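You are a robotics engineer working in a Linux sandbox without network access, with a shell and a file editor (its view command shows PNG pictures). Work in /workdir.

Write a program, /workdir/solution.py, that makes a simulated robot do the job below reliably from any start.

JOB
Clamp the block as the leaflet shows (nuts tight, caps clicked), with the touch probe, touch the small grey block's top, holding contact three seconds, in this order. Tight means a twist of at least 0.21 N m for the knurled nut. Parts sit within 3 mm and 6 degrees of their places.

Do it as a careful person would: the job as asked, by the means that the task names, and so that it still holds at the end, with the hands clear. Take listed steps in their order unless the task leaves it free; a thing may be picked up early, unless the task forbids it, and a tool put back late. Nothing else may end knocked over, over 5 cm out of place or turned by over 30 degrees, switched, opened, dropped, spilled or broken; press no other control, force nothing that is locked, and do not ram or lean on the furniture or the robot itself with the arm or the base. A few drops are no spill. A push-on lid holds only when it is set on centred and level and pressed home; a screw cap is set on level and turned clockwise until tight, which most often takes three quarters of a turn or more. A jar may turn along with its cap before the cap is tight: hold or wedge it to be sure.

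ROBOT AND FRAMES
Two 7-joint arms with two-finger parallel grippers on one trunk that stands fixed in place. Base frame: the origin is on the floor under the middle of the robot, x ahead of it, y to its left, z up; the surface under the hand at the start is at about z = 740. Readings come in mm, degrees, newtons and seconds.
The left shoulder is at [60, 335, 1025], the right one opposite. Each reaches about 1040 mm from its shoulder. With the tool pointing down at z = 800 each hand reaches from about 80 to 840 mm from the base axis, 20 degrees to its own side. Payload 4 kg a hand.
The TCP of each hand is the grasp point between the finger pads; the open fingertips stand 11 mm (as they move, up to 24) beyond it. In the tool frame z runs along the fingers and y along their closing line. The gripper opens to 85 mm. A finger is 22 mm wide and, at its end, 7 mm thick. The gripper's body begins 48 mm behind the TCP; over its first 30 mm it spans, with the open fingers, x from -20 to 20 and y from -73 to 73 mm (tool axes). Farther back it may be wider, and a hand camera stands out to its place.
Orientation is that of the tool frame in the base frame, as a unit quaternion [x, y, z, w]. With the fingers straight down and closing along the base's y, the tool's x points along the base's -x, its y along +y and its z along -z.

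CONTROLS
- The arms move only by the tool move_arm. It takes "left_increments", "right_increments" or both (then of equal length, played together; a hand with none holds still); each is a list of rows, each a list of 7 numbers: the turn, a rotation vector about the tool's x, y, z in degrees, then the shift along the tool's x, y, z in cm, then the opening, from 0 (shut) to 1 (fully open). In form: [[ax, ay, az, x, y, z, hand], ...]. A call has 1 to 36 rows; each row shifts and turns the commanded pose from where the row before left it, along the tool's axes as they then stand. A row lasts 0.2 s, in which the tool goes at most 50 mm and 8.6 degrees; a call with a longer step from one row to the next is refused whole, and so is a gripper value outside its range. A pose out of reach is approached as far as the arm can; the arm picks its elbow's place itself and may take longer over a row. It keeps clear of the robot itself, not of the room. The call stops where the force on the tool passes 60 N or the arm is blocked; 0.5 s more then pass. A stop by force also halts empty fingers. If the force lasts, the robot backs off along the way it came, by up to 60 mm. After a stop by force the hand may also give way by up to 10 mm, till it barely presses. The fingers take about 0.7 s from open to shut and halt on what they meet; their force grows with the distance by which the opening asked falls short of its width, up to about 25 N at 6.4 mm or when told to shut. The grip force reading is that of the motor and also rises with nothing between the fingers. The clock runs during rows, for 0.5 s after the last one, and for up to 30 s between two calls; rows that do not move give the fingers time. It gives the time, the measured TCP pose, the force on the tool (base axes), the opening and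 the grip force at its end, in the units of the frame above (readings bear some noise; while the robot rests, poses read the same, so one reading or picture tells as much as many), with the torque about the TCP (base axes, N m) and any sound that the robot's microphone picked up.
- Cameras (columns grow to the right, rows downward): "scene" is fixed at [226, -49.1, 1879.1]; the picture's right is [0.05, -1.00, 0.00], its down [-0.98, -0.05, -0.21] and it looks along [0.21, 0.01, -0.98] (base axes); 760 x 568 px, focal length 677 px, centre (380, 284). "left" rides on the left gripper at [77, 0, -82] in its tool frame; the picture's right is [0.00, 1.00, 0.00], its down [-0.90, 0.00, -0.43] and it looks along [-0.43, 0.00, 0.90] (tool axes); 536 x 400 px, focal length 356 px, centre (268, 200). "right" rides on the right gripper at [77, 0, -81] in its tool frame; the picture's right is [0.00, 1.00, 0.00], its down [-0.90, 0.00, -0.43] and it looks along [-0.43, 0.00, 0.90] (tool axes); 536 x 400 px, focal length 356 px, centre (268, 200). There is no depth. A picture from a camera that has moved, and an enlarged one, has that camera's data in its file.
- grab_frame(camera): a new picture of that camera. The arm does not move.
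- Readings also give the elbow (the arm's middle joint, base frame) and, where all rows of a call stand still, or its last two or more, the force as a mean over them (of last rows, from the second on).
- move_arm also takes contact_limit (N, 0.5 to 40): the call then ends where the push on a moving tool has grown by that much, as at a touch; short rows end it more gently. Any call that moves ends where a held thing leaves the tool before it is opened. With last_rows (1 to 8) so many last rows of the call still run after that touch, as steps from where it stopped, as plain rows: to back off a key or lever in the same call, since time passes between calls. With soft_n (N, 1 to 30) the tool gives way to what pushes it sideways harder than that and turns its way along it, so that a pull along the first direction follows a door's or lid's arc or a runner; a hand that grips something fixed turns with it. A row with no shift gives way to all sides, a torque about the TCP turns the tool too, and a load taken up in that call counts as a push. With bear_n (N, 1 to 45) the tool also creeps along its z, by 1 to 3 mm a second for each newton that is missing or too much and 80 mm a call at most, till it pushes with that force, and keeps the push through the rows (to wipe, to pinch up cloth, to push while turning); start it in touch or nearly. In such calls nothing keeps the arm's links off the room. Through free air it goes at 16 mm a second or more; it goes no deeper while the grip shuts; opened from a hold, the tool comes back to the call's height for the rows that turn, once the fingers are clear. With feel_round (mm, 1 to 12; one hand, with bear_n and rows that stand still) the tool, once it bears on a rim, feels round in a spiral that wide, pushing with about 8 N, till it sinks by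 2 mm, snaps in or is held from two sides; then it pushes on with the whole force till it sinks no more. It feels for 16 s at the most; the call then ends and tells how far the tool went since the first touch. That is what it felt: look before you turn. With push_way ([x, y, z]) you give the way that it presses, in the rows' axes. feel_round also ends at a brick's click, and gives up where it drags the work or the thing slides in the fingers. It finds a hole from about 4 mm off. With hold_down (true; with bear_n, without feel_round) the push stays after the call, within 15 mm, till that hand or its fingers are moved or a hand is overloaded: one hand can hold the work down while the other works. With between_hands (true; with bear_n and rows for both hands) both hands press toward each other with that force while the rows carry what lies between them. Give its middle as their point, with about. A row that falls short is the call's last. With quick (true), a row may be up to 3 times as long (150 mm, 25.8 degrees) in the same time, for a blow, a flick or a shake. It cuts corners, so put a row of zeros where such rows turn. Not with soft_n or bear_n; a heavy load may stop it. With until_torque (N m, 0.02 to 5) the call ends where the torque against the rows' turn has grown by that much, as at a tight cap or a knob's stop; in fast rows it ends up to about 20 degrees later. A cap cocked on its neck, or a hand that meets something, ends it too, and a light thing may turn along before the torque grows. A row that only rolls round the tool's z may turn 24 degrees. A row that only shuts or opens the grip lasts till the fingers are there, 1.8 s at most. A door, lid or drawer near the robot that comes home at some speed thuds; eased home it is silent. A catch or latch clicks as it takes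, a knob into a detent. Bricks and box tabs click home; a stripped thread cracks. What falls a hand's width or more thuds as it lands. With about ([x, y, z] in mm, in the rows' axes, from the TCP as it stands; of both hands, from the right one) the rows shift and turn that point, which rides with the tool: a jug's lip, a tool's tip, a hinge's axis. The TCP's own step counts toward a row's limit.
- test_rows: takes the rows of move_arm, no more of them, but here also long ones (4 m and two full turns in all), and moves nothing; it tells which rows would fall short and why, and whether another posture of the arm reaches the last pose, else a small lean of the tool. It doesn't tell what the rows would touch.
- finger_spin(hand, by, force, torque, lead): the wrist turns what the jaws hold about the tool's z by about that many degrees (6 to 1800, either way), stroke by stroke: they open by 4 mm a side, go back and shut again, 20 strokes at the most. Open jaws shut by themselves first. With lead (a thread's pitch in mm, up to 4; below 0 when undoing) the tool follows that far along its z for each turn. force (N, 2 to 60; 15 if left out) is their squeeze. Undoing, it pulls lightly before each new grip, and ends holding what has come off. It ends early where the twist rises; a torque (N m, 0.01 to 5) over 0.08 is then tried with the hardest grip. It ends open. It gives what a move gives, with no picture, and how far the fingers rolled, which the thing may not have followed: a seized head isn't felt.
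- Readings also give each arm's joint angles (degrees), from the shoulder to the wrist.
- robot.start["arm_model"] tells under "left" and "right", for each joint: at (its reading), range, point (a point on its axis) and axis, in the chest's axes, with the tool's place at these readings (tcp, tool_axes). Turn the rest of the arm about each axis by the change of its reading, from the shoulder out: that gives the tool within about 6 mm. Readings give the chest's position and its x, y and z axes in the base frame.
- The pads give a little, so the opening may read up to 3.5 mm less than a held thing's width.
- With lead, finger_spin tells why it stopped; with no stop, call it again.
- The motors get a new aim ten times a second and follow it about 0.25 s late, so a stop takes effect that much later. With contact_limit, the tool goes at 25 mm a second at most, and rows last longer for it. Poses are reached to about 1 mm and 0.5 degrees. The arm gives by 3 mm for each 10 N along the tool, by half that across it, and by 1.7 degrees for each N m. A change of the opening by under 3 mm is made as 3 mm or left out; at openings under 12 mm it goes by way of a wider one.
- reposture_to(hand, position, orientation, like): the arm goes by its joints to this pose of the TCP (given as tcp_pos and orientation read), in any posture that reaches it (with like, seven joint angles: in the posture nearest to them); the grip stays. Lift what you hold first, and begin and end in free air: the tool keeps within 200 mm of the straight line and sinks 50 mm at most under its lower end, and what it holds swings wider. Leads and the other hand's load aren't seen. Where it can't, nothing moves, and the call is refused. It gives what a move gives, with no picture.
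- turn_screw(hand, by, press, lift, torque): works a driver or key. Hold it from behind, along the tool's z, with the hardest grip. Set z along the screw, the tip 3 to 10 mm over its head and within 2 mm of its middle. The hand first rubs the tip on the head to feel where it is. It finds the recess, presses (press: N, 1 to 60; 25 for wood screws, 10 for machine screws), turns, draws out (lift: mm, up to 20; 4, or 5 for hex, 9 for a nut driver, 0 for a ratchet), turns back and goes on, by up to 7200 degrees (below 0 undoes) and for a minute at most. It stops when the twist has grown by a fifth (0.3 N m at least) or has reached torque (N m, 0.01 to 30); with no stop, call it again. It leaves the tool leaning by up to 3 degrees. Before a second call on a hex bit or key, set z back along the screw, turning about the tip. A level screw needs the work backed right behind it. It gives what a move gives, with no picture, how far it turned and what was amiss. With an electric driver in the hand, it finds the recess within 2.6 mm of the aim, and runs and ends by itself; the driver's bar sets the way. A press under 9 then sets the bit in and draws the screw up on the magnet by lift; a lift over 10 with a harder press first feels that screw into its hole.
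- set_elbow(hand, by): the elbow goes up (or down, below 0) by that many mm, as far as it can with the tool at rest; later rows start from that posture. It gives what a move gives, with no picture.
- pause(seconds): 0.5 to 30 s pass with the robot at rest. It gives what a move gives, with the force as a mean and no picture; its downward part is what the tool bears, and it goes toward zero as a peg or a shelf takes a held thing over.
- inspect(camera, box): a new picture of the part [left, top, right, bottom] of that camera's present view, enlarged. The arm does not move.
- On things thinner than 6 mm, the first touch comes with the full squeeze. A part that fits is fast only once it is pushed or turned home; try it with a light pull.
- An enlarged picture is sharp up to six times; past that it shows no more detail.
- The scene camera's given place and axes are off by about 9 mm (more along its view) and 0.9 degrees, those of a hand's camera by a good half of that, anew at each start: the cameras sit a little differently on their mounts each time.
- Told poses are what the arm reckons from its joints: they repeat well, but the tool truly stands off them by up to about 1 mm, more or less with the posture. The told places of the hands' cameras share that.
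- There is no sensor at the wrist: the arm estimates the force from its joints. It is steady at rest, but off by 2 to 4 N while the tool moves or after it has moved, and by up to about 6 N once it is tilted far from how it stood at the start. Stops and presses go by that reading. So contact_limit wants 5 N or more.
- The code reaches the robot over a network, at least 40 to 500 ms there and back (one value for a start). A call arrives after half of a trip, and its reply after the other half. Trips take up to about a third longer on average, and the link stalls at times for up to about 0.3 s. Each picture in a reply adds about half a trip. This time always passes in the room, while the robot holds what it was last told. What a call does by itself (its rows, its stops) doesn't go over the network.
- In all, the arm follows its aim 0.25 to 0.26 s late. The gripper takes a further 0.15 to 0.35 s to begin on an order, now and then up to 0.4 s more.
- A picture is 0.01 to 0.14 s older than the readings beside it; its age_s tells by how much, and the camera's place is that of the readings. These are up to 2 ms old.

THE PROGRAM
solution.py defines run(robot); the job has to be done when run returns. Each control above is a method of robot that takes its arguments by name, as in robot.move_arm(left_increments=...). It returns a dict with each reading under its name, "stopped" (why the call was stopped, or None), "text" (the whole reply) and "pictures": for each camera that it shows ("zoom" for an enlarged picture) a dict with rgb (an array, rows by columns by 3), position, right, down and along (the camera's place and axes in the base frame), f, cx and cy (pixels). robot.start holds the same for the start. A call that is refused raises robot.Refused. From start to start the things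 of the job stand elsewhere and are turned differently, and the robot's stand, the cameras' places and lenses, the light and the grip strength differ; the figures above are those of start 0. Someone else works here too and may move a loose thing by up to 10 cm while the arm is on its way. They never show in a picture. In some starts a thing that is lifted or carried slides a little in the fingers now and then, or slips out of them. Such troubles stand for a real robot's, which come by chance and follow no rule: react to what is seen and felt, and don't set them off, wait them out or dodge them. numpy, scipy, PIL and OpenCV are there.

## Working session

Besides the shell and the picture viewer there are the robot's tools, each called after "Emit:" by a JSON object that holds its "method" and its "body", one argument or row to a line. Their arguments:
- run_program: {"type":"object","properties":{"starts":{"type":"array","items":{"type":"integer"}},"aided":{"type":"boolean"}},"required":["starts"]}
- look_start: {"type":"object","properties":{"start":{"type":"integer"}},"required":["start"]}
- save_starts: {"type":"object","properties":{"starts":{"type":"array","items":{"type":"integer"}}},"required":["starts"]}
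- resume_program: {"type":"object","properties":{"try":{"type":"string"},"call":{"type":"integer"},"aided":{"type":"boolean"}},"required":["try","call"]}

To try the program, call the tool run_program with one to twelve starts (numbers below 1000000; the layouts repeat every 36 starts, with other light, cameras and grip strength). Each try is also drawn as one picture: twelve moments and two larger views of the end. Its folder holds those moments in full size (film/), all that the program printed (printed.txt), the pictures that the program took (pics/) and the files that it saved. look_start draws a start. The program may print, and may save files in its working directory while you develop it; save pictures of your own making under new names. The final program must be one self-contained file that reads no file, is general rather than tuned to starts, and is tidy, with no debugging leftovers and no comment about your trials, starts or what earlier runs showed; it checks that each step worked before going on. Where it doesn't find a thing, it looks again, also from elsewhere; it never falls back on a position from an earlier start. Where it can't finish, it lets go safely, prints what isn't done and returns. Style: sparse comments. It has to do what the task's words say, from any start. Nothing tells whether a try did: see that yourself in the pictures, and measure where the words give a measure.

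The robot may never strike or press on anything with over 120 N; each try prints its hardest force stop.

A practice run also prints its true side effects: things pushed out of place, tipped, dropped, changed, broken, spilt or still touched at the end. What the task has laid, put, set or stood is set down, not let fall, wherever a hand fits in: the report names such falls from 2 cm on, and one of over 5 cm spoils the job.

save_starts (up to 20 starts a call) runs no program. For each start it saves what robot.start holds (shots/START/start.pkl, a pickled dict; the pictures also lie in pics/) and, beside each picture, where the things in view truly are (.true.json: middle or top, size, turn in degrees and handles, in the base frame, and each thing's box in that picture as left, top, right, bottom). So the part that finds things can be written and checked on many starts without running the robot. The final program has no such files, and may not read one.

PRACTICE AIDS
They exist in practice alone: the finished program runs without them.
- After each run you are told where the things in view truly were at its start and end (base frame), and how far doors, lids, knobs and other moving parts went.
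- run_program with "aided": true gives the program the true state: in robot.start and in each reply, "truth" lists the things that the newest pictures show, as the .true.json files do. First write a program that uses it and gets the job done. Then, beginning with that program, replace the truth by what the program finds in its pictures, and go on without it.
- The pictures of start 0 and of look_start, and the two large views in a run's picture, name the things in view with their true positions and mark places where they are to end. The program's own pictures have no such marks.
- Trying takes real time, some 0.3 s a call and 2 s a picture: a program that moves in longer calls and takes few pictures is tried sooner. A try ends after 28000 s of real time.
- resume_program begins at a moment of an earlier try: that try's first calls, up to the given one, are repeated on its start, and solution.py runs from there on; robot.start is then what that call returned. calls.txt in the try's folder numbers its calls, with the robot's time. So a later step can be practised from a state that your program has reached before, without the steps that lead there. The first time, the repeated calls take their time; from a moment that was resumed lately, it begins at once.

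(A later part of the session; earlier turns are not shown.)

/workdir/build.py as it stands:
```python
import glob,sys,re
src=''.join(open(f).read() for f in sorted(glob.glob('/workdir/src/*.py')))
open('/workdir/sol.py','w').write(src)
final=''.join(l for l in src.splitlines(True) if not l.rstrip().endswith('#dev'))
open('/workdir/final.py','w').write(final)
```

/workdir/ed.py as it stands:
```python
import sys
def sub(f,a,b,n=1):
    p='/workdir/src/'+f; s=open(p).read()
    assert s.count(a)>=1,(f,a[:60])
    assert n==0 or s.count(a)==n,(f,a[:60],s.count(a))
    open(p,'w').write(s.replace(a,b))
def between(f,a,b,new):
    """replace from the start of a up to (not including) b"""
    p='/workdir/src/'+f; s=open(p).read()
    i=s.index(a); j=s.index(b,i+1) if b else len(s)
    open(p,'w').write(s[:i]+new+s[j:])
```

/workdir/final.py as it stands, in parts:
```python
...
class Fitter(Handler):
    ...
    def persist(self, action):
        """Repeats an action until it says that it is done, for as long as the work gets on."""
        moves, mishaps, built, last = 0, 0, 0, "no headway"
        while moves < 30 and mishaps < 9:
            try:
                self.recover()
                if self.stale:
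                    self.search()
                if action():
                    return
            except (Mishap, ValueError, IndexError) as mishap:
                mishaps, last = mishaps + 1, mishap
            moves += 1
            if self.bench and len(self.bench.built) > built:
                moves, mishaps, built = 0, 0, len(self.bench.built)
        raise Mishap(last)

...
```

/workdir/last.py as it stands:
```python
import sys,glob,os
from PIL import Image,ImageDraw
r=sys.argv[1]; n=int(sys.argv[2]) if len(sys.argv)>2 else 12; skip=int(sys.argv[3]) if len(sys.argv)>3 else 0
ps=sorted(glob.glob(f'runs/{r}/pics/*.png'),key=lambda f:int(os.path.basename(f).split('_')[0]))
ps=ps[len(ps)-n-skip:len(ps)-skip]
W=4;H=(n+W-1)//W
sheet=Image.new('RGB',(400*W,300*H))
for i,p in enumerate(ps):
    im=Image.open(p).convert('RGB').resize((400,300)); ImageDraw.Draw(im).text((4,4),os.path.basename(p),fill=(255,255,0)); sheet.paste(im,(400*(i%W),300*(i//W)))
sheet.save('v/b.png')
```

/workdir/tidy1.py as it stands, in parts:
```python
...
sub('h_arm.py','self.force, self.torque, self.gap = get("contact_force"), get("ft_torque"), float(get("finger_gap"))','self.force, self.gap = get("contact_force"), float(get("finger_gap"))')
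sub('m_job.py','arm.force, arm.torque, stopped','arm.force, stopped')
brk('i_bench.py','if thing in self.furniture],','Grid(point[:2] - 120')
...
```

View /workdir/v/b.png

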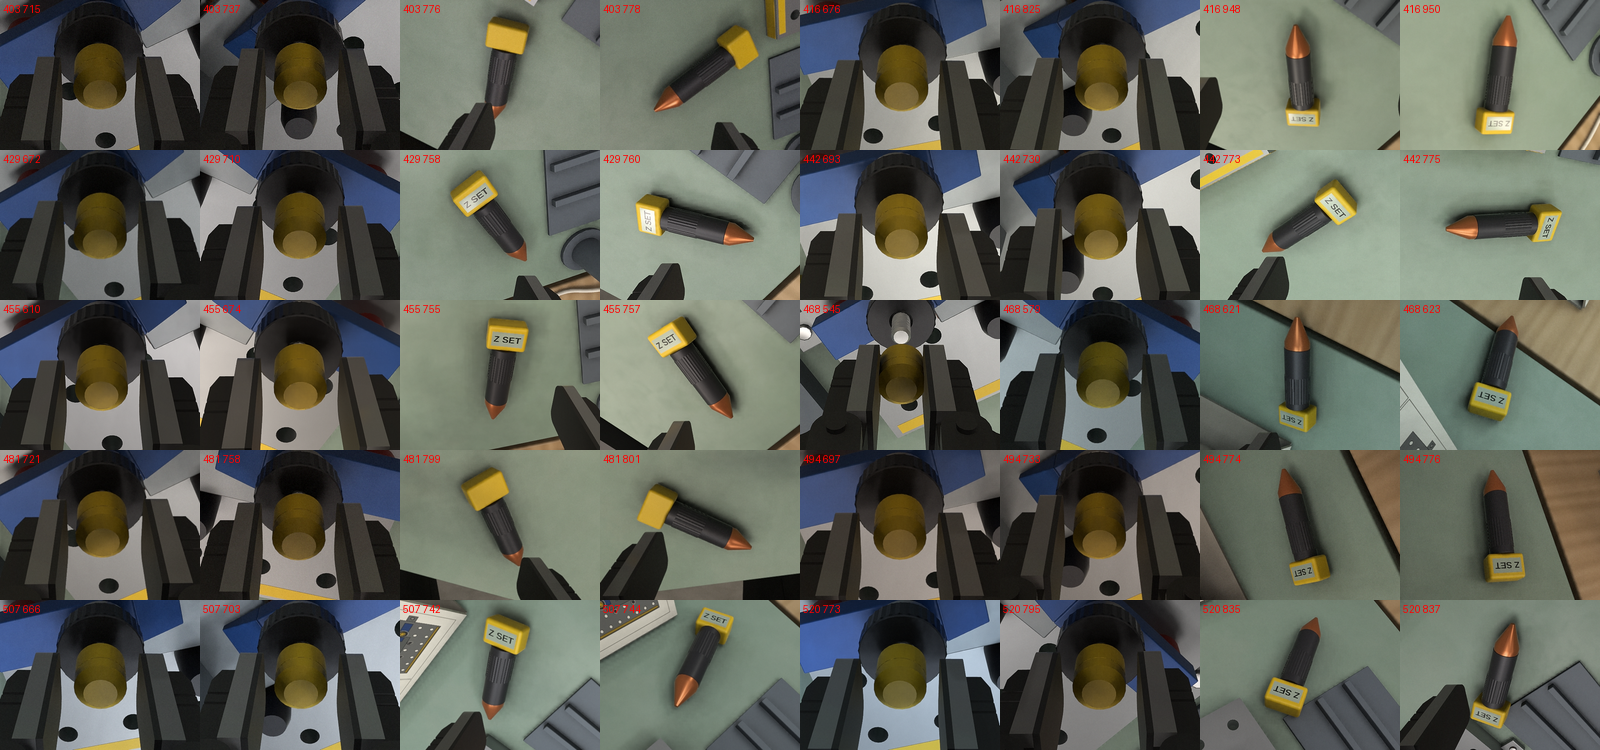

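```bash
cd /workdir && python3 last.py 029_start403 8 && cp v/b.png v/c.png && python3 last.py 029_start481 8 && python3 -c "
from PIL import Image
a=Image.open('v/c.png');b=Image.open('v/b.png');s=Image.new('RGB',(1600,1200));s.paste(a,(0,0));s.paste(b,(0,600));s.resize((1200,900)).save('v/b.png')"
```

```text
(no output)
```

View /workdir/v/b.png

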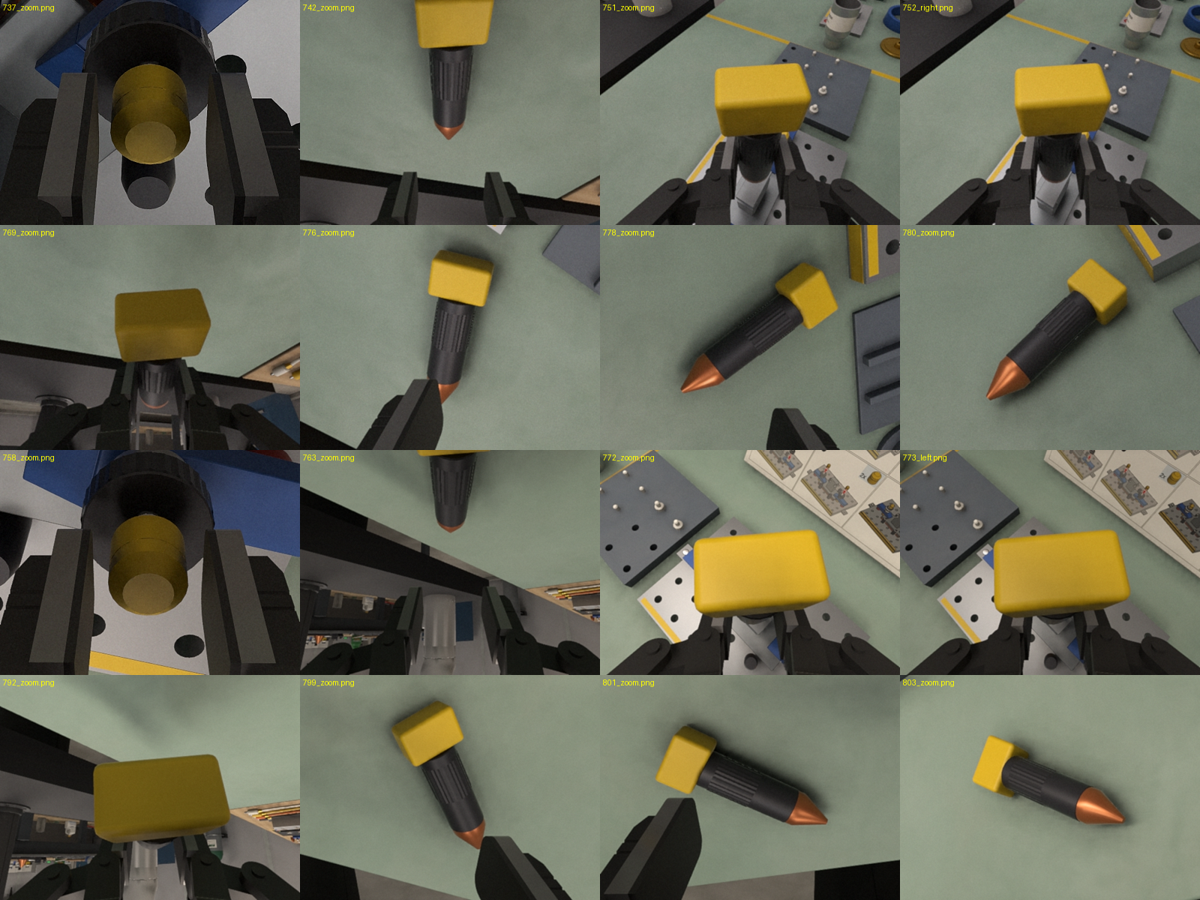

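```bash
cd /workdir && cat > e1.py <<'EOF'
from ed import *
sub('m_job.py','''                mishaps, last = mishaps + 1, mishap
''','''                print(f"Setback: {mishap}")
                mishaps, last = mishaps + 1, mishap
''')
EOF
python3 e1.py; python3 build.py; python3 lint.py; cp final.py solution.py; head -20 solution.py; grep -n "def run_down" -A42 solution.py
```

```text
2536 lines; >120: 0 max 120
[]
"""Builds the clamping fixture from its leaflet, then touches the block with the probe.

Lengths are in mm and angles in degrees. A pose is a 4 x 4 matrix in the base frame.
"""
import copy
import itertools
from collections import namedtuple
from functools import cached_property, lru_cache

import cv2
import numpy as np
from scipy import ndimage
from scipy.optimize import least_squares
from scipy.spatial import ConvexHull
from scipy.spatial.transform import Rotation

X, Y, Z = np.eye(3)
SIDES = ("left", "right")


2338:    def run_down(self, arm, tool):
2339-        """Spins the nut till it is about down, or till the twist rises."""
2340-        left = 360 * min((arm.now - tool)[2, 3], THREAD_LENGTH) / THREAD_PITCH
2341-        for _ in range(4):
2342-            if left < STROKE:
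2343-                return
2344-            stopped = arm.call("finger_spin", by=min(left, 1800), lead=THREAD_PITCH, torque=MOST_TWIST)
2345-            arm.load, arm.opening = None, arm.gap
2346-            left = 0 if stopped else left - arm.reply["fingers rolled"]
2347-            self.go(arm, pose(tool[:3, 3] + 2 * Z, arm.aim[:3, :3]), step=2)
2348-
2349-    def stroke(self, arm, tool, twist):
2350-        """Turns the nut clockwise with a new, hard grip; True if it resisted with that twist."""
2351-        arm.load = None
2352-        arm.glide(gap=NUT_OPENING)
2353-        back = min(145 - STROKE - arm.angles()[5], 0)
2354-        centred = pose(tool[:3, 3], arm.aim[:3, :3])
2355-        self.go(arm, centred, centred @ pose(rot=turn(Z, back)), step=2, degrees=20)
2356-        arm.glide(gap=0)
2357-        stopped = arm.glide(arm.aim @ pose(rot=turn(Z, STROKE)), degrees=17, until_torque=twist)
2358-        return "torque" in (stopped or "")
2359-
2360-    def tighten(self, arm, tool):
2361-        """Turns the nut till it has twice resisted with the twist asked for, and then some more for a margin."""
2362-        self.run_down(arm, tool)
2363-        felt = 0
2364-        for _ in range(16):
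2365-            felt += self.stroke(arm, tool, LEAST_TWIST)
2366-            if felt == 2:
2367-                for _ in range(3):
2368-                    self.stroke(arm, tool, MOST_TWIST)
2369-                return True
2370-        return False
2371-
2372-    def click(self, arm):
2373-        """Presses the cap harder and harder till it is heard to snap on."""
2374-        for force in (12, 20, 28):
2375-            if "snap" not in arm.heard:
2376-                arm.glide(rest=8, bear_n=force)
2377-        return "snap" in arm.heard
2378-
2379-    def finish(self, hop, tool):
2380-        """Fastens a nut or a cap, lets go and looks whether the part sits right."""
```

Emit:
{"method": "run_program", "body": {
  "starts": [533,546,559,572,585,598,611,624,637,650]
}}

```text
start 533: the program ran to its end; ended at 1251 s after 635 calls; force stops 0; side effects: none; picture: runs/030_start533/film.png
truly, at the start (base frame, mm): locating pin middle [360.0, 135.0, 760.0], turned -51.0 degrees; locating pin middle [375.0, 203.0, 760.0], turned 98.0 degrees; locating pin middle [440.0, 301.0, 760.0], turned 56.0 degrees; locating pin middle [643.0, 333.0, 760.0], turned -108.0 degrees; copper chill plate middle [495.0, -90.0, 755.0], turned -85.0 degrees; small grey block middle [741.0, -195.0, 777.0], turned 165.0 degrees; heel post middle [658.0, 494.0, 753.0], turned 72.0 degrees; brass bush middle [662.0, 298.0, 746.0], turned 174.0 degrees; small strap clamp middle [370.0, 41.0, 746.0], turned 71.0 degrees; thick washer middle [564.0, 301.0, 767.0], turned 90.0 degrees; heel post middle [295.0, 265.0, 753.0], turned -23.0 degrees; brass bush middle [685.0, 146.0, 746.0], turned -68.0 degrees; small strap clamp middle [732.0, -152.0, 746.0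], turned 164.0 degrees; thick washer middle [564.0, 347.0, 767.0], turned 90.0 degrees; knurled nut middle [571.0, 214.0, 766.0], turned -31.0 degrees; spatter cap middle [511.0, 308.0, 766.0], turned -142.0 degrees
truly, at the end (base frame, mm): locating pin middle [510.0, 165.0, 763.0], turned -21.0 degrees; locating pin middle [510.0, 95.0, 763.0], turned 98.0 degrees; locating pin middle [580.0, 95.0, 763.0], turned 11.0 degrees; locating pin middle [580.0, 165.0, 763.0], turned -123.0 degrees; copper chill plate middle [545.0, 129.0, 761.0], turned -90.0 degrees; small grey block middle [545.0, 130.0, 795.0], turned -90.0 degrees; brass bush middle [545.0, 60.0, 764.0], turned 145.0 degrees; small strap clamp middle [545.0, 206.0, 776.0], turned 90.0 degrees; thick washer middle [545.0, 60.0, 784.0], turned 45.0 degrees; heel post middle [545.0, 25.0, 756.0], turned -83.0 degrees; small strap clamp middle [546.0, 53.0, 776.0], turned -90.0 degrees; thick washer middle [545.0, 200.0, 784.0], turned 89.0 degrees; knurled nut middle [545.0, 200.0, 793.0], turned -145.0 degrees; spatter cap middle [545.0, 200.0, 815.0], turned -158.0 degrees; knurled nut middle [545.0, 60.0, 794.0], turned -74.0 degrees; spatter cap middle [545.0, 60.0, 815.0], turned 6.0 degrees
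Setback: spatter cap: not where it was

start 546: the program ran to its end; ended at 1508 s after 743 calls; force stops 0; side effects: none; picture: runs/030_start546/film.png
truly, at the start (base frame, mm): locating pin middle [362.0, 249.0, 760.0], turned -28.0 degrees; locating pin middle [405.0, 207.0, 748.0], turned -116.0 degrees; locating pin middle [473.0, 480.0, 760.0], turned 62.0 degrees; locating pin middle [469.0, 417.0, 760.0], turned -1.0 degrees; copper chill plate middle [524.0, -138.0, 755.0], turned -92.0 degrees; small grey block middle [724.0, -190.0, 771.0], turned 161.0 degrees; heel post middle [686.0, 57.0, 753.0], turned -136.0 degrees; brass bush middle [563.0, 157.0, 764.0], turned -174.0 degrees; small strap clamp middle [668.0, -279.0, 746.0], turned 36.0 degrees; thick washer middle [564.0, 251.0, 767.0], turned 90.0 degrees; heel post middle [320.0, 119.0, 753.0], turned -58.0 degrees; brass bush middle [427.0, 409.0, 746.0], turned -157.0 degrees; small strap clamp middle [359.0, -36.0, 746.0], turned 28.0 degrees; thick washer middle [564.0, 297.0, 767.0], turned 90.0 degrees; knurled nut middle [413.0, 458.0, 748.0], turned 98.0 degrees; spatter cap middle [558.0, 104.0, 766.0], turned 111.0 degrees
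truly, at the end (base frame, mm): locating pin middle [510.0, 115.0, 763.0], turned -58.0 degrees; locating pin middle [510.0, 45.0, 763.0], turned 3.0 degrees; copper chill plate middle [546.0, 80.0, 761.0], turned -90.0 degrees; small grey block middle [545.0, 81.0, 795.0], turned -90.0 degrees; heel post middle [545.0, -25.0, 756.0], turned -24.0 degrees; brass bush middle [545.0, 150.0, 764.0], turned 156.0 degrees; small strap clamp middle [545.0, 157.0, 776.0], turned 90.0 degrees; thick washer middle [545.0, 10.0, 784.0], turned 63.0 degrees; heel post middle [545.0, 185.0, 756.0], turned -73.0 degrees; small strap clamp middle [546.0, 4.0, 776.0], turned -90.0 degrees; thick washer middle [545.0, 150.0, 784.0], turned 91.0 degrees; knurled nut middle [545.0, 10.0, 794.0], turned -25.0 degrees; spatter cap middle [545.0, 10.0, 815.0], turned 66.0 degrees; knurled nut middle [545.0, 150.0, 793.0], turned -54.0 degrees; spatter cap middle [545.0, 150.0, 815.0], turned -30.0 degrees; touch probe middle [385.0, 126.0, 753.0], turned 175.0 degrees
Setback: locating pin: slipped out of the hand
Setback: strap clamp: slipped out of the hand

start 559: the program ran to its end; ended at 1479 s after 706 calls; force stops 0; side effects: none; picture: runs/030_start559/film.png
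truly, at the start (base frame, mm): locating pin middle [687.0, 117.0, 760.0], turned 29.0 degrees; locating pin middle [402.0, -52.0, 760.0], turned 63.0 degrees; locating pin middle [443.0, 286.0, 760.0], turned 43.0 degrees; locating pin middle [435.0, 332.0, 760.0], turned 138.0 degrees; copper chill plate middle [535.0, -238.0, 755.0], turned -90.0 degrees; small grey block middle [647.0, -243.0, 781.0], turned -172.0 degrees; heel post middle [450.0, -129.0, 753.0], turned 22.0 degrees; brass bush middle [426.0, -5.0, 746.0], turned -12.0 degrees; small strap clamp middle [776.0, -203.0, 746.0], turned 63.0 degrees; thick washer middle [614.0, 151.0, 767.0], turned 90.0 degrees; heel post middle [713.0, 184.0, 753.0], turned -45.0 degrees; brass bush middle [540.0, 17.0, 764.0], turned -160.0 degrees; small strap clamp middle [858.0, -274.0, 746.0], turned -107.0 degrees; thick washer middle [614.0, 197.0, 767.0], turned 90.0 degrees; knurled nut middle [476.0, 154.0, 748.0], turned 84.0 degrees; spatter cap middle [628.0, 114.0, 748.0], turned 174.0 degrees
truly, at the end (base frame, mm): locating pin middle [630.0, -55.0, 763.0], turned -1.0 degrees; locating pin middle [630.0, 15.0, 763.0], turned 78.0 degrees; locating pin middle [560.0, 15.0, 763.0], turned 13.0 degrees; locating pin middle [560.0, -55.0, 763.0], turned 94.0 degrees; copper chill plate middle [595.0, -20.0, 761.0], turned -90.0 degrees; small grey block middle [595.0, -19.0, 795.0], turned -90.0 degrees; heel post middle [595.0, -125.0, 756.0], turned -94.0 degrees; brass bush middle [595.0, 50.0, 764.0], turned 3.0 degrees; small strap clamp middle [595.0, 57.0, 776.0], turned 90.0 degrees; thick washer middle [596.0, -90.0, 784.0], turned 64.0 degrees; heel post middle [595.0, 85.0, 756.0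], turned -105.0 degrees; brass bush middle [595.0, -90.0, 764.0], turned -175.0 degrees; small strap clamp middle [595.0, -97.0, 776.0], turned -91.0 degrees; thick washer middle [595.0, 50.0, 784.0], turned 62.0 degrees; knurled nut middle [595.0, 50.0, 794.0], turned 3.0 degrees; spatter cap middle [595.0, -90.0, 815.0], turned -86.0 degrees

start 572: the program ran to its end; ended at 1157 s after 793 calls; force stops 0; side effects: none; picture: runs/030_start572/film.png
truly, at the start (base frame, mm): locating pin middle [538.0, 170.0, 760.0], turned 102.0 degrees; locating pin middle [665.0, -40.0, 763.0], turned -159.0 degrees; locating pin middle [470.0, 22.0, 760.0], turned -88.0 degrees; locating pin middle [690.0, 363.0, 760.0], turned -62.0 degrees; copper chill plate middle [535.0, -188.0, 755.0], turned -90.0 degrees; small grey block middle [718.0, -116.0, 771.0], turned -90.0 degrees; heel post middle [696.0, 155.0, 753.0], turned 39.0 degrees; brass bush middle [434.0, 33.0, 746.0], turned -156.0 degrees; small strap clamp middle [718.0, -229.0, 746.0], turned 143.0 degrees; thick washer middle [614.0, 201.0, 767.0], turned 90.0 degrees; heel post middle [721.0, 223.0, 753.0], turned 149.0 degrees; brass bush middle [482.0, 263.0, 746.0], turned 87.0 degrees; small strap clamp middle [397.0, -224.0, 746.0], turned 127.0 degrees; thick washer middle [614.0, 247.0, 767.0], turned 90.0 degrees; knurled nut middle [561.0, 172.0, 756.0], turned 33.0 degrees; spatter cap middle [427.0, 306.0, 748.0], turned 13.0 degrees
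truly, at the end (base frame, mm): locating pin middle [560.0, -5.0, 763.0], turned 57.0 degrees; locating pin middle [630.0, 65.0, 763.0], turned -145.0 degrees; locating pin middle [560.0, 65.0, 763.0], turned -122.0 degrees; copper chill plate middle [596.0, 30.0, 761.0], turned -90.0 degrees; small grey block middle [595.0, 31.0, 795.0], turned -90.0 degrees; heel post middle [595.0, 135.0, 756.0], turned -6.0 degrees; brass bush middle [595.0, 100.0, 764.0], turned -139.0 degrees; small strap clamp middle [718.0, -229.0, 746.0], turned 143.0 degrees; thick washer middle [614.0, 201.0, 767.0], turned 90.0 degrees; brass bush middle [595.0, -40.0, 764.0], turned 56.0 degrees; small strap clamp middle [397.0, -224.0, 746.0], turned 127.0 degrees; thick washer middle [614.0, 247.0, 767.0], turned 90.0 degrees; knurled nut middle [561.0, 172.0, 756.0], turned 33.0 degrees; spatter cap middle [427.0, 306.0, 748.0], turned 13.0 degrees; knurled nut middle [425.0, 162.0, 748.0], turned 15.0 degrees; spatter cap middle [719.0, 322.0, 748.0], turned -24.0 degrees
Setback: copper plate: slipped out of the hand
Setback: heel post: slipped out of the hand
Setback: heel post: not found
Setback: heel post: not found
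Setback: heel post: not found
Setback: heel post: not found
Setback: heel post: not found
Setback: heel post: not found
Setback: heel post: not found
Setback: heel post: not found
Setback: heel post: not found
Not done: 1 x heel post, 2 x strap clamp, 2 x washer, 2 x knurled nut, 2 x spatter cap, the touch with the probe (heel post: not found)

start 585: the program ran to its end; ended at 1434 s after 678 calls; force stops 0; side effects: none; picture: runs/030_start585/film.png
truly, at the start (base frame, mm): locating pin middle [493.0, -68.0, 760.0], turned 138.0 degrees; locating pin middle [435.0, 27.0, 760.0], turned -167.0 degrees; locating pin middle [751.0, 253.0, 760.0], turned -94.0 degrees; locating pin middle [730.0, 133.0, 760.0], turned 29.0 degrees; copper chill plate middle [565.0, -237.0, 755.0], turned -91.0 degrees; small grey block middle [678.0, -291.0, 773.0], turned 83.0 degrees; heel post middle [702.0, 274.0, 753.0], turned -62.0 degrees; brass bush middle [736.0, 6.0, 746.0], turned 140.0 degrees; small strap clamp middle [392.0, -60.0, 746.0], turned -144.0 degrees; thick washer middle [614.0, 151.0, 767.0], turned 90.0 degrees; heel post middle [396.0, 159.0, 753.0], turned 138.0 degrees; brass bush middle [553.0, 120.0, 749.0], turned 57.0 degrees; small strap clamp middle [826.0, -275.0, 746.0], turned 152.0 degrees; thick washer middle [614.0, 197.0, 767.0], turned 90.0 degrees; knurled nut middle [726.0, 187.0, 748.0], turned -148.0 degrees; spatter cap middle [487.0, 34.0, 748.0], turned 39.0 degrees
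truly, at the end (base frame, mm): locating pin middle [630.0, 15.0, 763.0], turned 153.0 degrees; locating pin middle [560.0, -55.0, 763.0], turned -167.0 degrees; locating pin middle [630.0, -55.0, 763.0], turned -139.0 degrees; locating pin middle [560.0, 15.0, 763.0], turned -1.0 degrees; copper chill plate middle [595.0, -19.0, 761.0], turned -90.0 degrees; small grey block middle [595.0, -19.0, 795.0], turned 90.0 degrees; heel post middle [595.0, 85.0, 756.0], turned -122.0 degrees; small strap clamp middle [595.0, 57.0, 776.0], turned 90.0 degrees; thick washer middle [595.0, -90.0, 784.0], turned 62.0 degrees; heel post middle [595.0, -125.0, 756.0], turned 154.0 degrees; small strap clamp middle [595.0, -97.0, 776.0], turned -90.0 degrees; thick washer middle [595.0, 50.0, 784.0], turned 57.0 degrees; knurled nut middle [595.0, 50.0, 794.0], turned 131.0 degrees; spatter cap middle [595.0, 50.0, 815.0], turned 8.0 degrees; knurled nut middle [595.0, -90.0, 794.0], turned 180.0 degrees; spatter cap middle [595.0, -90.0, 815.0], turned -149.0 degrees

start 598: the program ran to its end; ended at 1696 s after 870 calls; force stops 0; side effects: none; picture: runs/030_start598/film.png
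truly, at the start (base frame, mm): locating pin middle [383.0, 388.0, 760.0], turned 124.0 degrees; locating pin middle [753.0, 204.0, 760.0], turned -8.0 degrees; locating pin middle [654.0, 450.0, 760.0], turned -69.0 degrees; locating pin middle [370.0, 221.0, 760.0], turned -73.0 degrees; copper chill plate middle [535.0, -138.0, 755.0], turned -90.0 degrees; small grey block middle [653.0, -175.0, 780.0], turned 14.0 degrees; heel post middle [437.0, 284.0, 753.0], turned 51.0 degrees; brass bush middle [730.0, 54.0, 746.0], turned -69.0 degrees; small strap clamp middle [384.0, -83.0, 746.0], turned 162.0 degrees; thick washer middle [614.0, 251.0, 767.0], turned 90.0 degrees; heel post middle [452.0, 466.0, 753.0], turned -19.0 degrees; brass bush middle [564.0, 309.0, 764.0], turned -104.0 degrees; small strap clamp middle [722.0, -129.0, 746.0], turned 39.0 degrees; thick washer middle [614.0, 297.0, 767.0], turned 90.0 degrees; knurled nut middle [431.0, 173.0, 748.0], turned 62.0 degrees; spatter cap middle [704.0, -38.0, 748.0], turned 64.0 degrees
truly, at the end (base frame, mm): locating pin middle [560.0, 45.0, 763.0], turned 79.0 degrees; locating pin middle [630.0, 45.0, 763.0], turned -38.0 degrees; locating pin middle [630.0, 115.0, 763.0], turned -99.0 degrees; locating pin middle [560.0, 115.0, 763.0], turned -104.0 degrees; copper chill plate middle [596.0, 81.0, 761.0], turned -90.0 degrees; small grey block middle [596.0, 80.0, 795.0], turned 90.0 degrees; heel post middle [595.0, 185.0, 756.0], turned -9.0 degrees; brass bush middle [595.0, 150.0, 764.0], turned -112.0 degrees; small strap clamp middle [594.0, 157.0, 776.0], turned 89.0 degrees; small strap clamp middle [596.0, 3.0, 776.0], turned -90.0 degrees; knurled nut middle [595.0, 150.0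, 793.0], turned -5.0 degrees; spatter cap middle [595.0, 150.0, 815.0], turned 151.0 degrees; touch probe middle [628.0, -257.0, 753.0], turned -151.0 degrees; powder hopper middle [585.0, 470.0, 788.0], turned -90.0 degrees; black hose middle [462.0, -447.0, 744.0]; orange hose middle [462.0, -403.0, 744.0]
Setback: brass bush: slipped out of the hand
Setback: heel post: slipped out of the hand
Setback: heel post: slipped out of the hand
Setback: knurled nut: slipped out of the hand

start 611: the program ran to its end; ended at 1349 s after 648 calls; force stops 0; side effects: none; picture: runs/030_start611/film.png
truly, at the start (base frame, mm): locating pin middle [436.0, 3.0, 760.0], turned 92.0 degrees; locating pin middle [401.0, 303.0, 760.0], turned 167.0 degrees; locating pin middle [836.0, 243.0, 760.0], turned -49.0 degrees; locating pin middle [490.0, 234.0, 760.0], turned -76.0 degrees; copper chill plate middle [535.0, -188.0, 755.0], turned -90.0 degrees; small grey block middle [647.0, -268.0, 774.0], turned -155.0 degrees; heel post middle [411.0, 141.0, 753.0], turned 24.0 degrees; brass bush middle [442.0, 260.0, 746.0], turned 56.0 degrees; small strap clamp middle [469.0, -73.0, 746.0], turned 97.0 degrees; thick washer middle [614.0, 201.0, 767.0], turned 90.0 degrees; heel post middle [735.0, 112.0, 753.0], turned 167.0 degrees; brass bush middle [707.0, 52.0, 746.0], turned -174.0 degrees; small strap clamp middle [694.0, -147.0, 746.0], turned -81.0 degrees; thick washer middle [614.0, 247.0, 767.0], turned 90.0 degrees; knurled nut middle [516.0, 26.0, 766.0], turned 68.0 degrees; spatter cap middle [650.0, 1.0, 766.0], turned -126.0 degrees
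truly, at the end (base frame, mm): locating pin middle [560.0, 65.0, 763.0], turned 93.0 degrees; locating pin middle [630.0, -5.0, 763.0], turned 122.0 degrees; locating pin middle [560.0, -5.0, 763.0], turned -124.0 degrees; locating pin middle [630.0, 65.0, 763.0], turned -90.0 degrees; copper chill plate middle [595.0, 30.0, 761.0], turned -90.0 degrees; small grey block middle [595.0, 31.0, 795.0], turned -90.0 degrees; heel post middle [595.0, 135.0, 756.0], turned -6.0 degrees; brass bush middle [595.0, 101.0, 764.0], turned 42.0 degrees; small strap clamp middle [595.0, 107.0, 776.0], turned 90.0 degrees; thick washer middle [595.0, 100.0, 784.0], turned 59.0 degrees; heel post middle [595.0, -75.0, 756.0], turned -56.0 degrees; small strap clamp middle [595.0, -46.0, 776.0], turned -91.0 degrees; thick washer middle [595.0, -40.0, 784.0], turned 61.0 degrees; knurled nut middle [595.0, -40.0, 794.0], turned -16.0 degrees; spatter cap middle [595.0, -40.0, 815.0], turned -126.0 degrees; knurled nut middle [595.0, 100.0, 794.0], turned 141.0 degrees

start 624: the program ran to its end; ended at 1727 s after 741 calls; force stops 0; side effects: none; picture: runs/030_start624/film.png
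truly, at the start (base frame, mm): locating pin middle [350.0, -118.0, 760.0], turned 116.0 degrees; locating pin middle [758.0, 285.0, 760.0], turned -147.0 degrees; locating pin middle [447.0, 81.0, 760.0], turned -54.0 degrees; locating pin middle [629.0, 118.0, 760.0], turned -166.0 degrees; copper chill plate middle [485.0, -238.0, 755.0], turned -90.0 degrees; small grey block middle [630.0, -224.0, 779.0], turned -163.0 degrees; heel post middle [463.0, -159.0, 748.0], turned -130.0 degrees; brass bush middle [510.0, 231.0, 764.0], turned 9.0 degrees; small strap clamp middle [663.0, -117.0, 746.0], turned 75.0 degrees; thick washer middle [564.0, 151.0, 767.0], turned 90.0 degrees; heel post middle [688.0, -15.0, 753.0], turned 70.0 degrees; brass bush middle [390.0, 237.0, 746.0], turned 10.0 degrees; small strap clamp middle [642.0, -380.0, 746.0], turned -72.0 degrees; thick washer middle [564.0, 197.0, 767.0], turned 90.0 degrees; knurled nut middle [411.0, 135.0, 748.0], turned 66.0 degrees; spatter cap middle [578.0, -111.0, 766.0], turned 40.0 degrees
truly, at the end (base frame, mm): locating pin middle [580.0, 15.0, 763.0], turned 130.0 degrees; locating pin middle [510.0, 15.0, 763.0], turned 167.0 degrees; locating pin middle [510.0, -55.0, 763.0], turned 108.0 degrees; locating pin middle [580.0, -55.0, 763.0], turned 165.0 degrees; copper chill plate middle [546.0, -19.0, 761.0], turned 90.0 degrees; small grey block middle [545.0, -19.0, 795.0], turned -90.0 degrees; small strap clamp middle [545.0, -97.0, 776.0], turned -90.0 degrees; heel post middle [545.0, 85.0, 756.0], turned 114.0 degrees; small strap clamp middle [546.0, 57.0, 776.0], turned 90.0 degrees; knurled nut middle [545.0, 50.0, 794.0], turned -3.0 degrees; spatter cap middle [545.0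, 50.0, 815.0], turned 101.0 degrees; knurled nut middle [545.0, -90.0, 794.0], turned 58.0 degrees; spatter cap middle [545.0, -90.0, 815.0], turned -85.0 degrees; touch probe middle [641.0, -313.0, 753.0], turned 87.0 degrees; powder hopper middle [535.0, 370.0, 788.0], turned -90.0 degrees; chamber cover middle [535.0, 505.0, 752.0], turned -90.0 degrees
Setback: locating pin: slipped out of the hand
Setback: copper plate: slipped out of the hand

start 637: the program ran to its end; ended at 1674 s after 773 calls; force stops 0; side effects: none; picture: runs/030_start637/film.png
truly, at the start (base frame, mm): locating pin middle [727.0, 385.0, 760.0], turned 161.0 degrees; locating pin middle [442.0, 14.0, 760.0], turned 120.0 degrees; locating pin middle [644.0, 141.0, 760.0], turned -166.0 degrees; locating pin middle [672.0, 254.0, 760.0], turned -46.0 degrees; copper chill plate middle [485.0, -138.0, 755.0], turned -90.0 degrees; small grey block middle [620.0, -180.0, 777.0], turned -147.0 degrees; heel post middle [516.0, -59.0, 748.0], turned -61.0 degrees; brass bush middle [510.0, 279.0, 764.0], turned -145.0 degrees; small strap clamp middle [654.0, -7.0, 746.0], turned -96.0 degrees; thick washer middle [564.0, 251.0, 767.0], turned 90.0 degrees; heel post middle [439.0, 157.0, 753.0], turned -40.0 degrees; brass bush middle [561.0, 157.0, 764.0], turned -65.0 degrees; small strap clamp middle [301.0, -215.0, 746.0], turned 84.0 degrees; thick washer middle [564.0, 297.0, 767.0], turned 90.0 degrees; knurled nut middle [543.0, 368.0, 766.0], turned 88.0 degrees; spatter cap middle [442.0, 308.0, 748.0], turned -87.0 degrees
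truly, at the end (base frame, mm): locating pin middle [510.0, 115.0, 763.0], turned 129.0 degrees; locating pin middle [510.0, 45.0, 763.0], turned -74.0 degrees; copper chill plate middle [544.0, 82.0, 761.0], turned -90.0 degrees; small grey block middle [544.0, 80.0, 795.0], turned -90.0 degrees; heel post middle [545.0, -24.0, 756.0], turned 146.0 degrees; small strap clamp middle [545.0, 3.0, 776.0], turned -90.0 degrees; thick washer middle [545.0, 10.0, 784.0], turned 64.0 degrees; heel post middle [545.0, 185.0, 756.0], turned -99.0 degrees; brass bush middle [545.0, 151.0, 764.0], turned -72.0 degrees; small strap clamp middle [544.0, 157.0, 776.0], turned 90.0 degrees; thick washer middle [545.0, 150.0, 784.0], turned 108.0 degrees; knurled nut middle [545.0, 10.0, 793.0], turned -28.0 degrees; spatter cap middle [545.0, 10.0, 815.0], turned -51.0 degrees; knurled nut middle [545.0, 150.0, 794.0], turned -137.0 degrees; spatter cap middle [545.0, 150.0, 815.0], turned 90.0 degrees; touch probe middle [335.0, 2.0, 753.0], turned 129.0 degrees
Setback: brass bush: the fingers did not close on it
Setback: brass bush: slipped out of the hand

start 650: the program ran to its end; ended at 1544 s after 718 calls; force stops 0; side effects: none; picture: runs/030_start650/film.png
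truly, at the start (base frame, mm): locating pin middle [455.0, 261.0, 760.0], turned 11.0 degrees; locating pin middle [490.0, 90.0, 760.0], turned -9.0 degrees; locating pin middle [700.0, 215.0, 760.0], turned -177.0 degrees; locating pin middle [437.0, 186.0, 760.0], turned -166.0 degrees; copper chill plate middle [603.0, -137.0, 755.0], turned -87.0 degrees; small grey block middle [476.0, -29.0, 771.0], turned 19.0 degrees; heel post middle [747.0, 18.0, 753.0], turned -126.0 degrees; brass bush middle [684.0, 136.0, 764.0], turned 49.0 degrees; small strap clamp middle [749.0, -200.0, 746.0], turned 124.0 degrees; thick washer middle [664.0, 251.0, 767.0], turned 90.0 degrees; heel post middle [470.0, 382.0, 753.0], turned -20.0 degrees; brass bush middle [531.0, 146.0, 746.0], turned -121.0 degrees; small strap clamp middle [770.0, -109.0, 746.0], turned 164.0 degrees; thick washer middle [664.0, 297.0, 767.0], turned 90.0 degrees; knurled nut middle [677.0, 38.0, 766.0], turned -154.0 degrees; spatter cap middle [497.0, 255.0, 748.0], turned -33.0 degrees
truly, at the end (base frame, mm): locating pin middle [610.0, 45.0, 763.0], turned 4.0 degrees; locating pin middle [680.0, 115.0, 763.0], turned 6.0 degrees; locating pin middle [680.0, 45.0, 763.0], turned 153.0 degrees; locating pin middle [610.0, 115.0, 763.0], turned -151.0 degrees; copper chill plate middle [645.0, 81.0, 761.0], turned -90.0 degrees; small grey block middle [645.0, 80.0, 795.0], turned -90.0 degrees; heel post middle [645.0, -25.0, 756.0], turned 144.0 degrees; small strap clamp middle [645.0, 4.0, 776.0], turned -90.0 degrees; thick washer middle [645.0, 11.0, 784.0], turned 60.0 degrees; brass bush middle [645.0, 10.0, 764.0], turned -136.0 degrees; small strap clamp middle [644.0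, 158.0, 776.0], turned 90.0 degrees; thick washer middle [645.0, 151.0, 784.0], turned 90.0 degrees; knurled nut middle [645.0, 10.0, 793.0], turned 73.0 degrees; spatter cap middle [645.0, 150.0, 815.0], turned -33.0 degrees; knurled nut middle [645.0, 150.0, 793.0], turned -61.0 degrees; spatter cap middle [645.0, 10.0, 815.0], turned -7.0 degrees
Setback: knurled nut: slipped out of the hand
Setback: heel post: slipped out of the hand
```

```bash
cd /workdir; cat src/k_scout.py; ls runs/030_start572/pics/*.png | wc -l
```

```text
# ---------------------------------------------------------------- moving about and looking

STATIONS = [(-70, 70, 400, 0, 5), (-190, 60, 450, 0, 25.5), (0, 0, 280, -75, 25.5), (0, 0, 280, 75, 25.5),
            (0, 0, 280, 0, -12), (70, 40, 400, 0, 0), (180, 110, 410, 0, -10), (180, 330, 410, 0, -10),
            (50, 300, 400, 0, 0), (-70, 300, 400, 0, 10), (-200, 300, 440, 0, 25.5)]
SIGHT_LINES = [turn(Z, yaw) @ turn(Y, lean) @ Z
               for lean, count in ((36, 12), (18, 6)) for yaw in range(0, 360, 360 // count)]
CLOSE_MATCH = {shape: 0.42 for shape in STOCK} | {BLOCK: 0.24, PROBE: 0.3, COPPER: 0.3, STRAP: 0.32}
FAIR_MATCH = {shape: 0.72 * match for shape, match in CLOSE_MATCH.items()}


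def hand_points(arm, gap=None):
    """Points on the hand at some opening, or as it is with its load."""
    points = [fingers(round(gap or min(arm.gap, 30))).edges[::3, :3], BODY_POINTS]
    if not gap:
        points.append(fingers(FULL_GAP).corners)
    if not gap and arm.load:
        points.append(apply(arm.load.pose, arm.load.shape.edges[:, :3]))
    return np.concatenate(points)


class Scout:
    """Both arms, one at work at a time, and what their cameras find."""

    def __init__(self, robot):
        self.arms = [Arm(robot, side) for side in SIDES]
        self.busy, self.bench, self.stale = None, None, False
        self.rounds, self.duds = 0, []

    def detour(self):
        """A shift that makes each round of the bench look from other places."""
        self.rounds += 1
        return 45 * (self.rounds > 1) * turn(Z, 137 * self.rounds) @ X

    def sky(self):
        """The lowest height for a hand on its way."""
        centre = np.array([550.0, 0, 0])
        sky = self.bench.relief(centre, 800, 8.0).widened(12) if self.bench else Relief([], Grid((0, 0), (1, 1), 1.0))
        sky.heights = np.maximum(sky.heights + 8, TRAVEL_Z)
        return sky

    def airway(self, arm, target):
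        """Poses from over the hand to over target that keep above everything."""
        start, sky, points = arm.aim, self.sky(), hand_points(arm)
        first, last = arm.angles(), arm.chain.angles(target)[0]
        shares = np.linspace(0, 1, 2 + int(max(apart(start, target)[0] / 42, np.abs(last - first).max() / 7.5)))
        tools = np.array([pose(blend(start, target, share)[:3, 3], rot)
                          for share, rot in zip(shares, arm.chain.turning(first, last, shares))])
        ways = []
        for pull in (0, 100, 200):
            way = tools.copy()
            way[:, 0, 3] -= pull * np.sin(np.pi * shares)
            heights = way[:, 2, 3] - np.minimum(sky.above(placed(way, points)), 0)
            way[:, 2, 3] = heights
            way[1:-1, 2, 3] = ndimage.maximum_filter1d(heights, 3)[1:-1]
            ways.append((pull / 2 + way[:, 2, 3].max() + 100 * np.sum(arm.chain.angles(way)[:, 2] < 8), way))
        return min(ways, key=lambda entry: entry[0])[1]

    def rise(self, arm):
        """Straight up to where the hand is free."""
        lack = -self.sky().above(apply(arm.aim, hand_points(arm)))
        if lack > 3:
            self.go(arm, shifted(arm.aim, lack * Z), step=25)

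    def go(self, arm, *targets, **options):
        stopped = arm.glide(*targets, **options)
        if stopped:
            raise Mishap(f"the {arm.side} arm was stopped: {stopped}")

    def travel(self, arm, target, gap=None):
        """To target if that is in free air, else to over it."""
        if self.busy not in (None, arm):
            self.park(self.busy)
        self.busy = arm
        self.rise(arm)
        way = self.airway(arm, target)
        self.go(arm, *way[1:], step=49, degrees=8.5, gap=gap, rest=1)
        if not arm.on_track():
            note("off track", arm.side, arm.missed, arm.reply["text"].splitlines()[-3:], arm.reply[arm.side + "_joint angles"], arm.chain.joints(way[-1]))  #dev
            self.go(arm, way[-1], rest=1)
        if not arm.on_track():
            self.go(arm, shifted(arm.aim, 60 * Z))
            arm.reposture(shifted(way[-1], 60 * Z))
            self.go(arm, way[-1], rest=1)

    def parking(self, arm):
        return looking(np.array([400, 480 * arm.sign, BENCH_Z]), 420, 0, 20)

    def park(self, arm):
        self.travel(arm, self.parking(arm))
        self.busy = None

    def tour(self, arm, centre):
        """Views of this arm's half of the bench."""
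        views = []
        for x, y, distance, yaw, lean in STATIONS:
            tools = [looking(centre + (x - back, arm.sign * (y + back), 0), distance, arm.sign * yaw, lean)
                     for back in (0, 20, 40, 60, 80)]
            for tool in [tool for tool, strain in zip(tools, arm.chain.strain(tools)) if strain < np.inf][:1]:
                self.travel(arm, tool, FULL_GAP)
                views.append(arm.look())
        return views

    def seek_plate(self, arm, detour):
        for x, y in ((520, 80), (520, -60), (520, 220), (620, 80), (420, 80)):
            tool = looking(detour + (x, y, BENCH_Z), 420)
            if arm.chain.strain(tool) < np.inf:
                self.travel(arm, tool)
                plate, share = find_plate(arm.look())
                if share > 0.72:
                    return plate
        raise Mishap("the fixture plate was not found")

    def survey(self):
        """Finds the plate, corrects both cameras by its holes and takes in the bench."""
        for arm in self.arms:
            arm.reposture(self.parking(arm))
        detour, views = self.detour(), []
        plate = self.seek_plate(self.arms[0], detour)
        for arm in self.arms:
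            own = self.tour(arm, plate[:3, 3] + detour)
            fit = calibrate(own, plate)
            if fit is None:
                raise Mishap(f"the {arm.side} camera does not make out the plate's holes")
            plate = plate if views else shifted(fit[1], (plate[2, 3] - fit[1][2, 3]) * Z)
            arm.fix, arm.shift = fit[0], plate[:3, 3] - fit[1][:3, 3]
            arm.mat = np.median([mat_tone(view.rgb) for view in own], 0)
            views += [arm.adopt(view) for view in own]
        note("plate", plate[:3, 3], heading(plate[:3, 0]), arm.shift)  #dev
        self.bench = Bench(plate, views)
        note("survey", self.bench.parts, self.bench.furniture[3:4] + self.bench.furniture[12:])  #dev
        self.follow_leads()
        for part in [part for part in self.bench.parts if part.shape is COPPER and not part.examined]:
            self.examine(FAMILY[COPPER], part.middle, part)
        self.bench.find_clutter(views)
        return True

    def search(self):
        """Looks over the whole bench again, for things that were moved or lost."""
        bench, detour, views = self.bench, self.detour(), []
        for arm in sorted(self.arms, key=lambda arm: arm is not self.busy):
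            views += self.tour(arm, bench.plate[:3, 3] + detour)
        for part in list(bench.parts):
            chosen = best_views(views, part.middle, part.shape.radius, 4)
            witnesses = [Witness(view, part.shape, part.middle, 2) for view in chosen]
            if witnesses and judge(part, witnesses, bench.around(part.middle, 60, [part])).match < 0.2:
                note("gone", part)  #dev
                bench.parts.remove(part)
        known, bench.thorough = len(bench.parts), True
        bench.sort_out(views)
        note("leads", bench.parts[known:], [(round(float(l[0]), 2), l[1][0].name[-5:], l[2].round().tolist()) for l in bench.leads[:6]], show=(views, [], bench.plate[:3, 3], 250))  #dev
        for part in bench.parts[known:]:
            self.examine(FAMILY[part.shape], part.middle, part)
        self.follow_leads()
        bench.find_clutter(views)
        self.stale = False
        note("search", bench.parts, {s.name: bench.lacks(s) for s in STOCK if bench.lacks(s)})  #dev

    def follow_leads(self):
        """Examines the likeliest places for what is missing; those that were in vain before count less."""
        bench = self.bench

        def worth(lead):
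            return lead[0] - 0.13 * sum(family == lead[1] and np.linalg.norm((lead[2] - dud)[:2]) < 20
                                        for family, dud in self.duds)
        for _, family in FAMILIES:
            tries = 3 + sum(bench.lacks(shape) for shape in family)
            for point in [lead[2] for lead in sorted(bench.leads, key=worth, reverse=True) if lead[1] == family]:
                missing = sum(bench.lacks(shape) for shape in family) > 0
                if tries and missing and all(part.distance(point) > 4 for part in bench.parts):
                    tries -= 1
                    if not self.examine(family, point):
                        self.duds.append((family, point))

    def vantages(self, point):
        """Tool poses that look at point from several sides, each with its arm, line of sight and worth."""
        relief, sky, found = self.bench.relief(point, 130, 3.0), self.sky(), []
        spots = point + np.r_[9 * circle(6), [[0, 0, 0]]]
        for line in SIGHT_LINES:
            clear = np.mean(relief.above(spots[:, None] + np.arange(14, 130, 3)[:, None] * line) > 0)
            for arm, yaw, distance in itertools.product(self.arms, (-60, -30, 0, 30, 60), (270, 330)):
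                camera = downward(heading(point - arm.chain.shoulder) + yaw) @ MOUNT[:3, :3]
                off = to_rotvec(swing(camera[:, 2], -line))
                rot = from_rotvec(off - unit(off) * min(np.linalg.norm(off), 17)) @ camera
                tool = pose(point + distance * line, rot) @ inverse(MOUNT)
                found.append((arm, tool, line, 12 * clear - distance / 100 - line[2] * 10))
        tools = np.array([entry[1] for entry in found])
        free = sky.above(placed(tools, np.r_[BODY_POINTS, fingers(FULL_GAP).corners])) >= 0
        strains = {arm: arm.chain.strain(tools) for arm in self.arms}
        return [(arm, tool, line, worth - strains[arm][k] / 2) for k, (arm, tool, line, worth) in enumerate(found)
                if free[k] and strains[arm][k] < np.inf]

    def close_views(self, point, radius, count=3):
        choices, views = self.vantages(point), []

        def worth(choice):
            arm, tool, line, merit = choice
            distance, rotation = apart(arm.aim, tool)
            unlike = min([angle(line, view.eye - point) for view in views] + [50])
            return merit + unlike / 4 - max(distance / 225, rotation / 40) - 3 * (arm is not self.busy)
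        for _ in range(count if choices else 0):
            arm, tool = max(choices, key=worth)[:2]
            self.travel(arm, tool, FULL_GAP)
            views.append(arm.look(point, radius))
        return views

    def examine(self, family, point, known=None):
        """Looks closely at what lies near point and enters it among the parts; None if it is none of the family."""
        bench, large = self.bench, family[0].turns > 0
        if known in bench.parts:
            bench.parts.remove(known)
        stale, self.stale = self.stale, self.stale or known is not None
        for _ in range(2):
            views = self.close_views(point, family[0].radius * (1.25 if known else 1.7) if large else 36)
            if not views:
                return None
            for view in views:
                bench.mark_furniture(view)
            thing = (bench.fit_large(family[0], views, point, known) if large
                     else bench.fit_any_way(family, views, point))
            note("examine", point, thing, [round(angle(view.eye - point, Z)) for view in views], show=(views, [thing], point, 80 if large else 32))  #dev
            centred = np.linalg.norm(thing.middle - point) < max(0.6 * thing.shape.radius, 25)
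            if centred or thing.match < FAIR_MATCH[thing.shape]:
                break
            point, known = thing.middle, None
        if thing.match < CLOSE_MATCH[thing.shape] or any(overlap(thing, other) for other in bench.built):
            return None
        rivals = [part for part in bench.parts if overlap(thing, part)]
        if any(rival.examined and rival.match > thing.match for rival in rivals):
            return None
        bench.parts = [part for part in bench.parts if part not in rivals] + [thing]
        thing.examined, self.stale = True, stale
        if known and np.linalg.norm(thing.middle - known.middle) < 0.4 * thing.shape.radius:
            thing.failed = known.failed
        return thing
327
```

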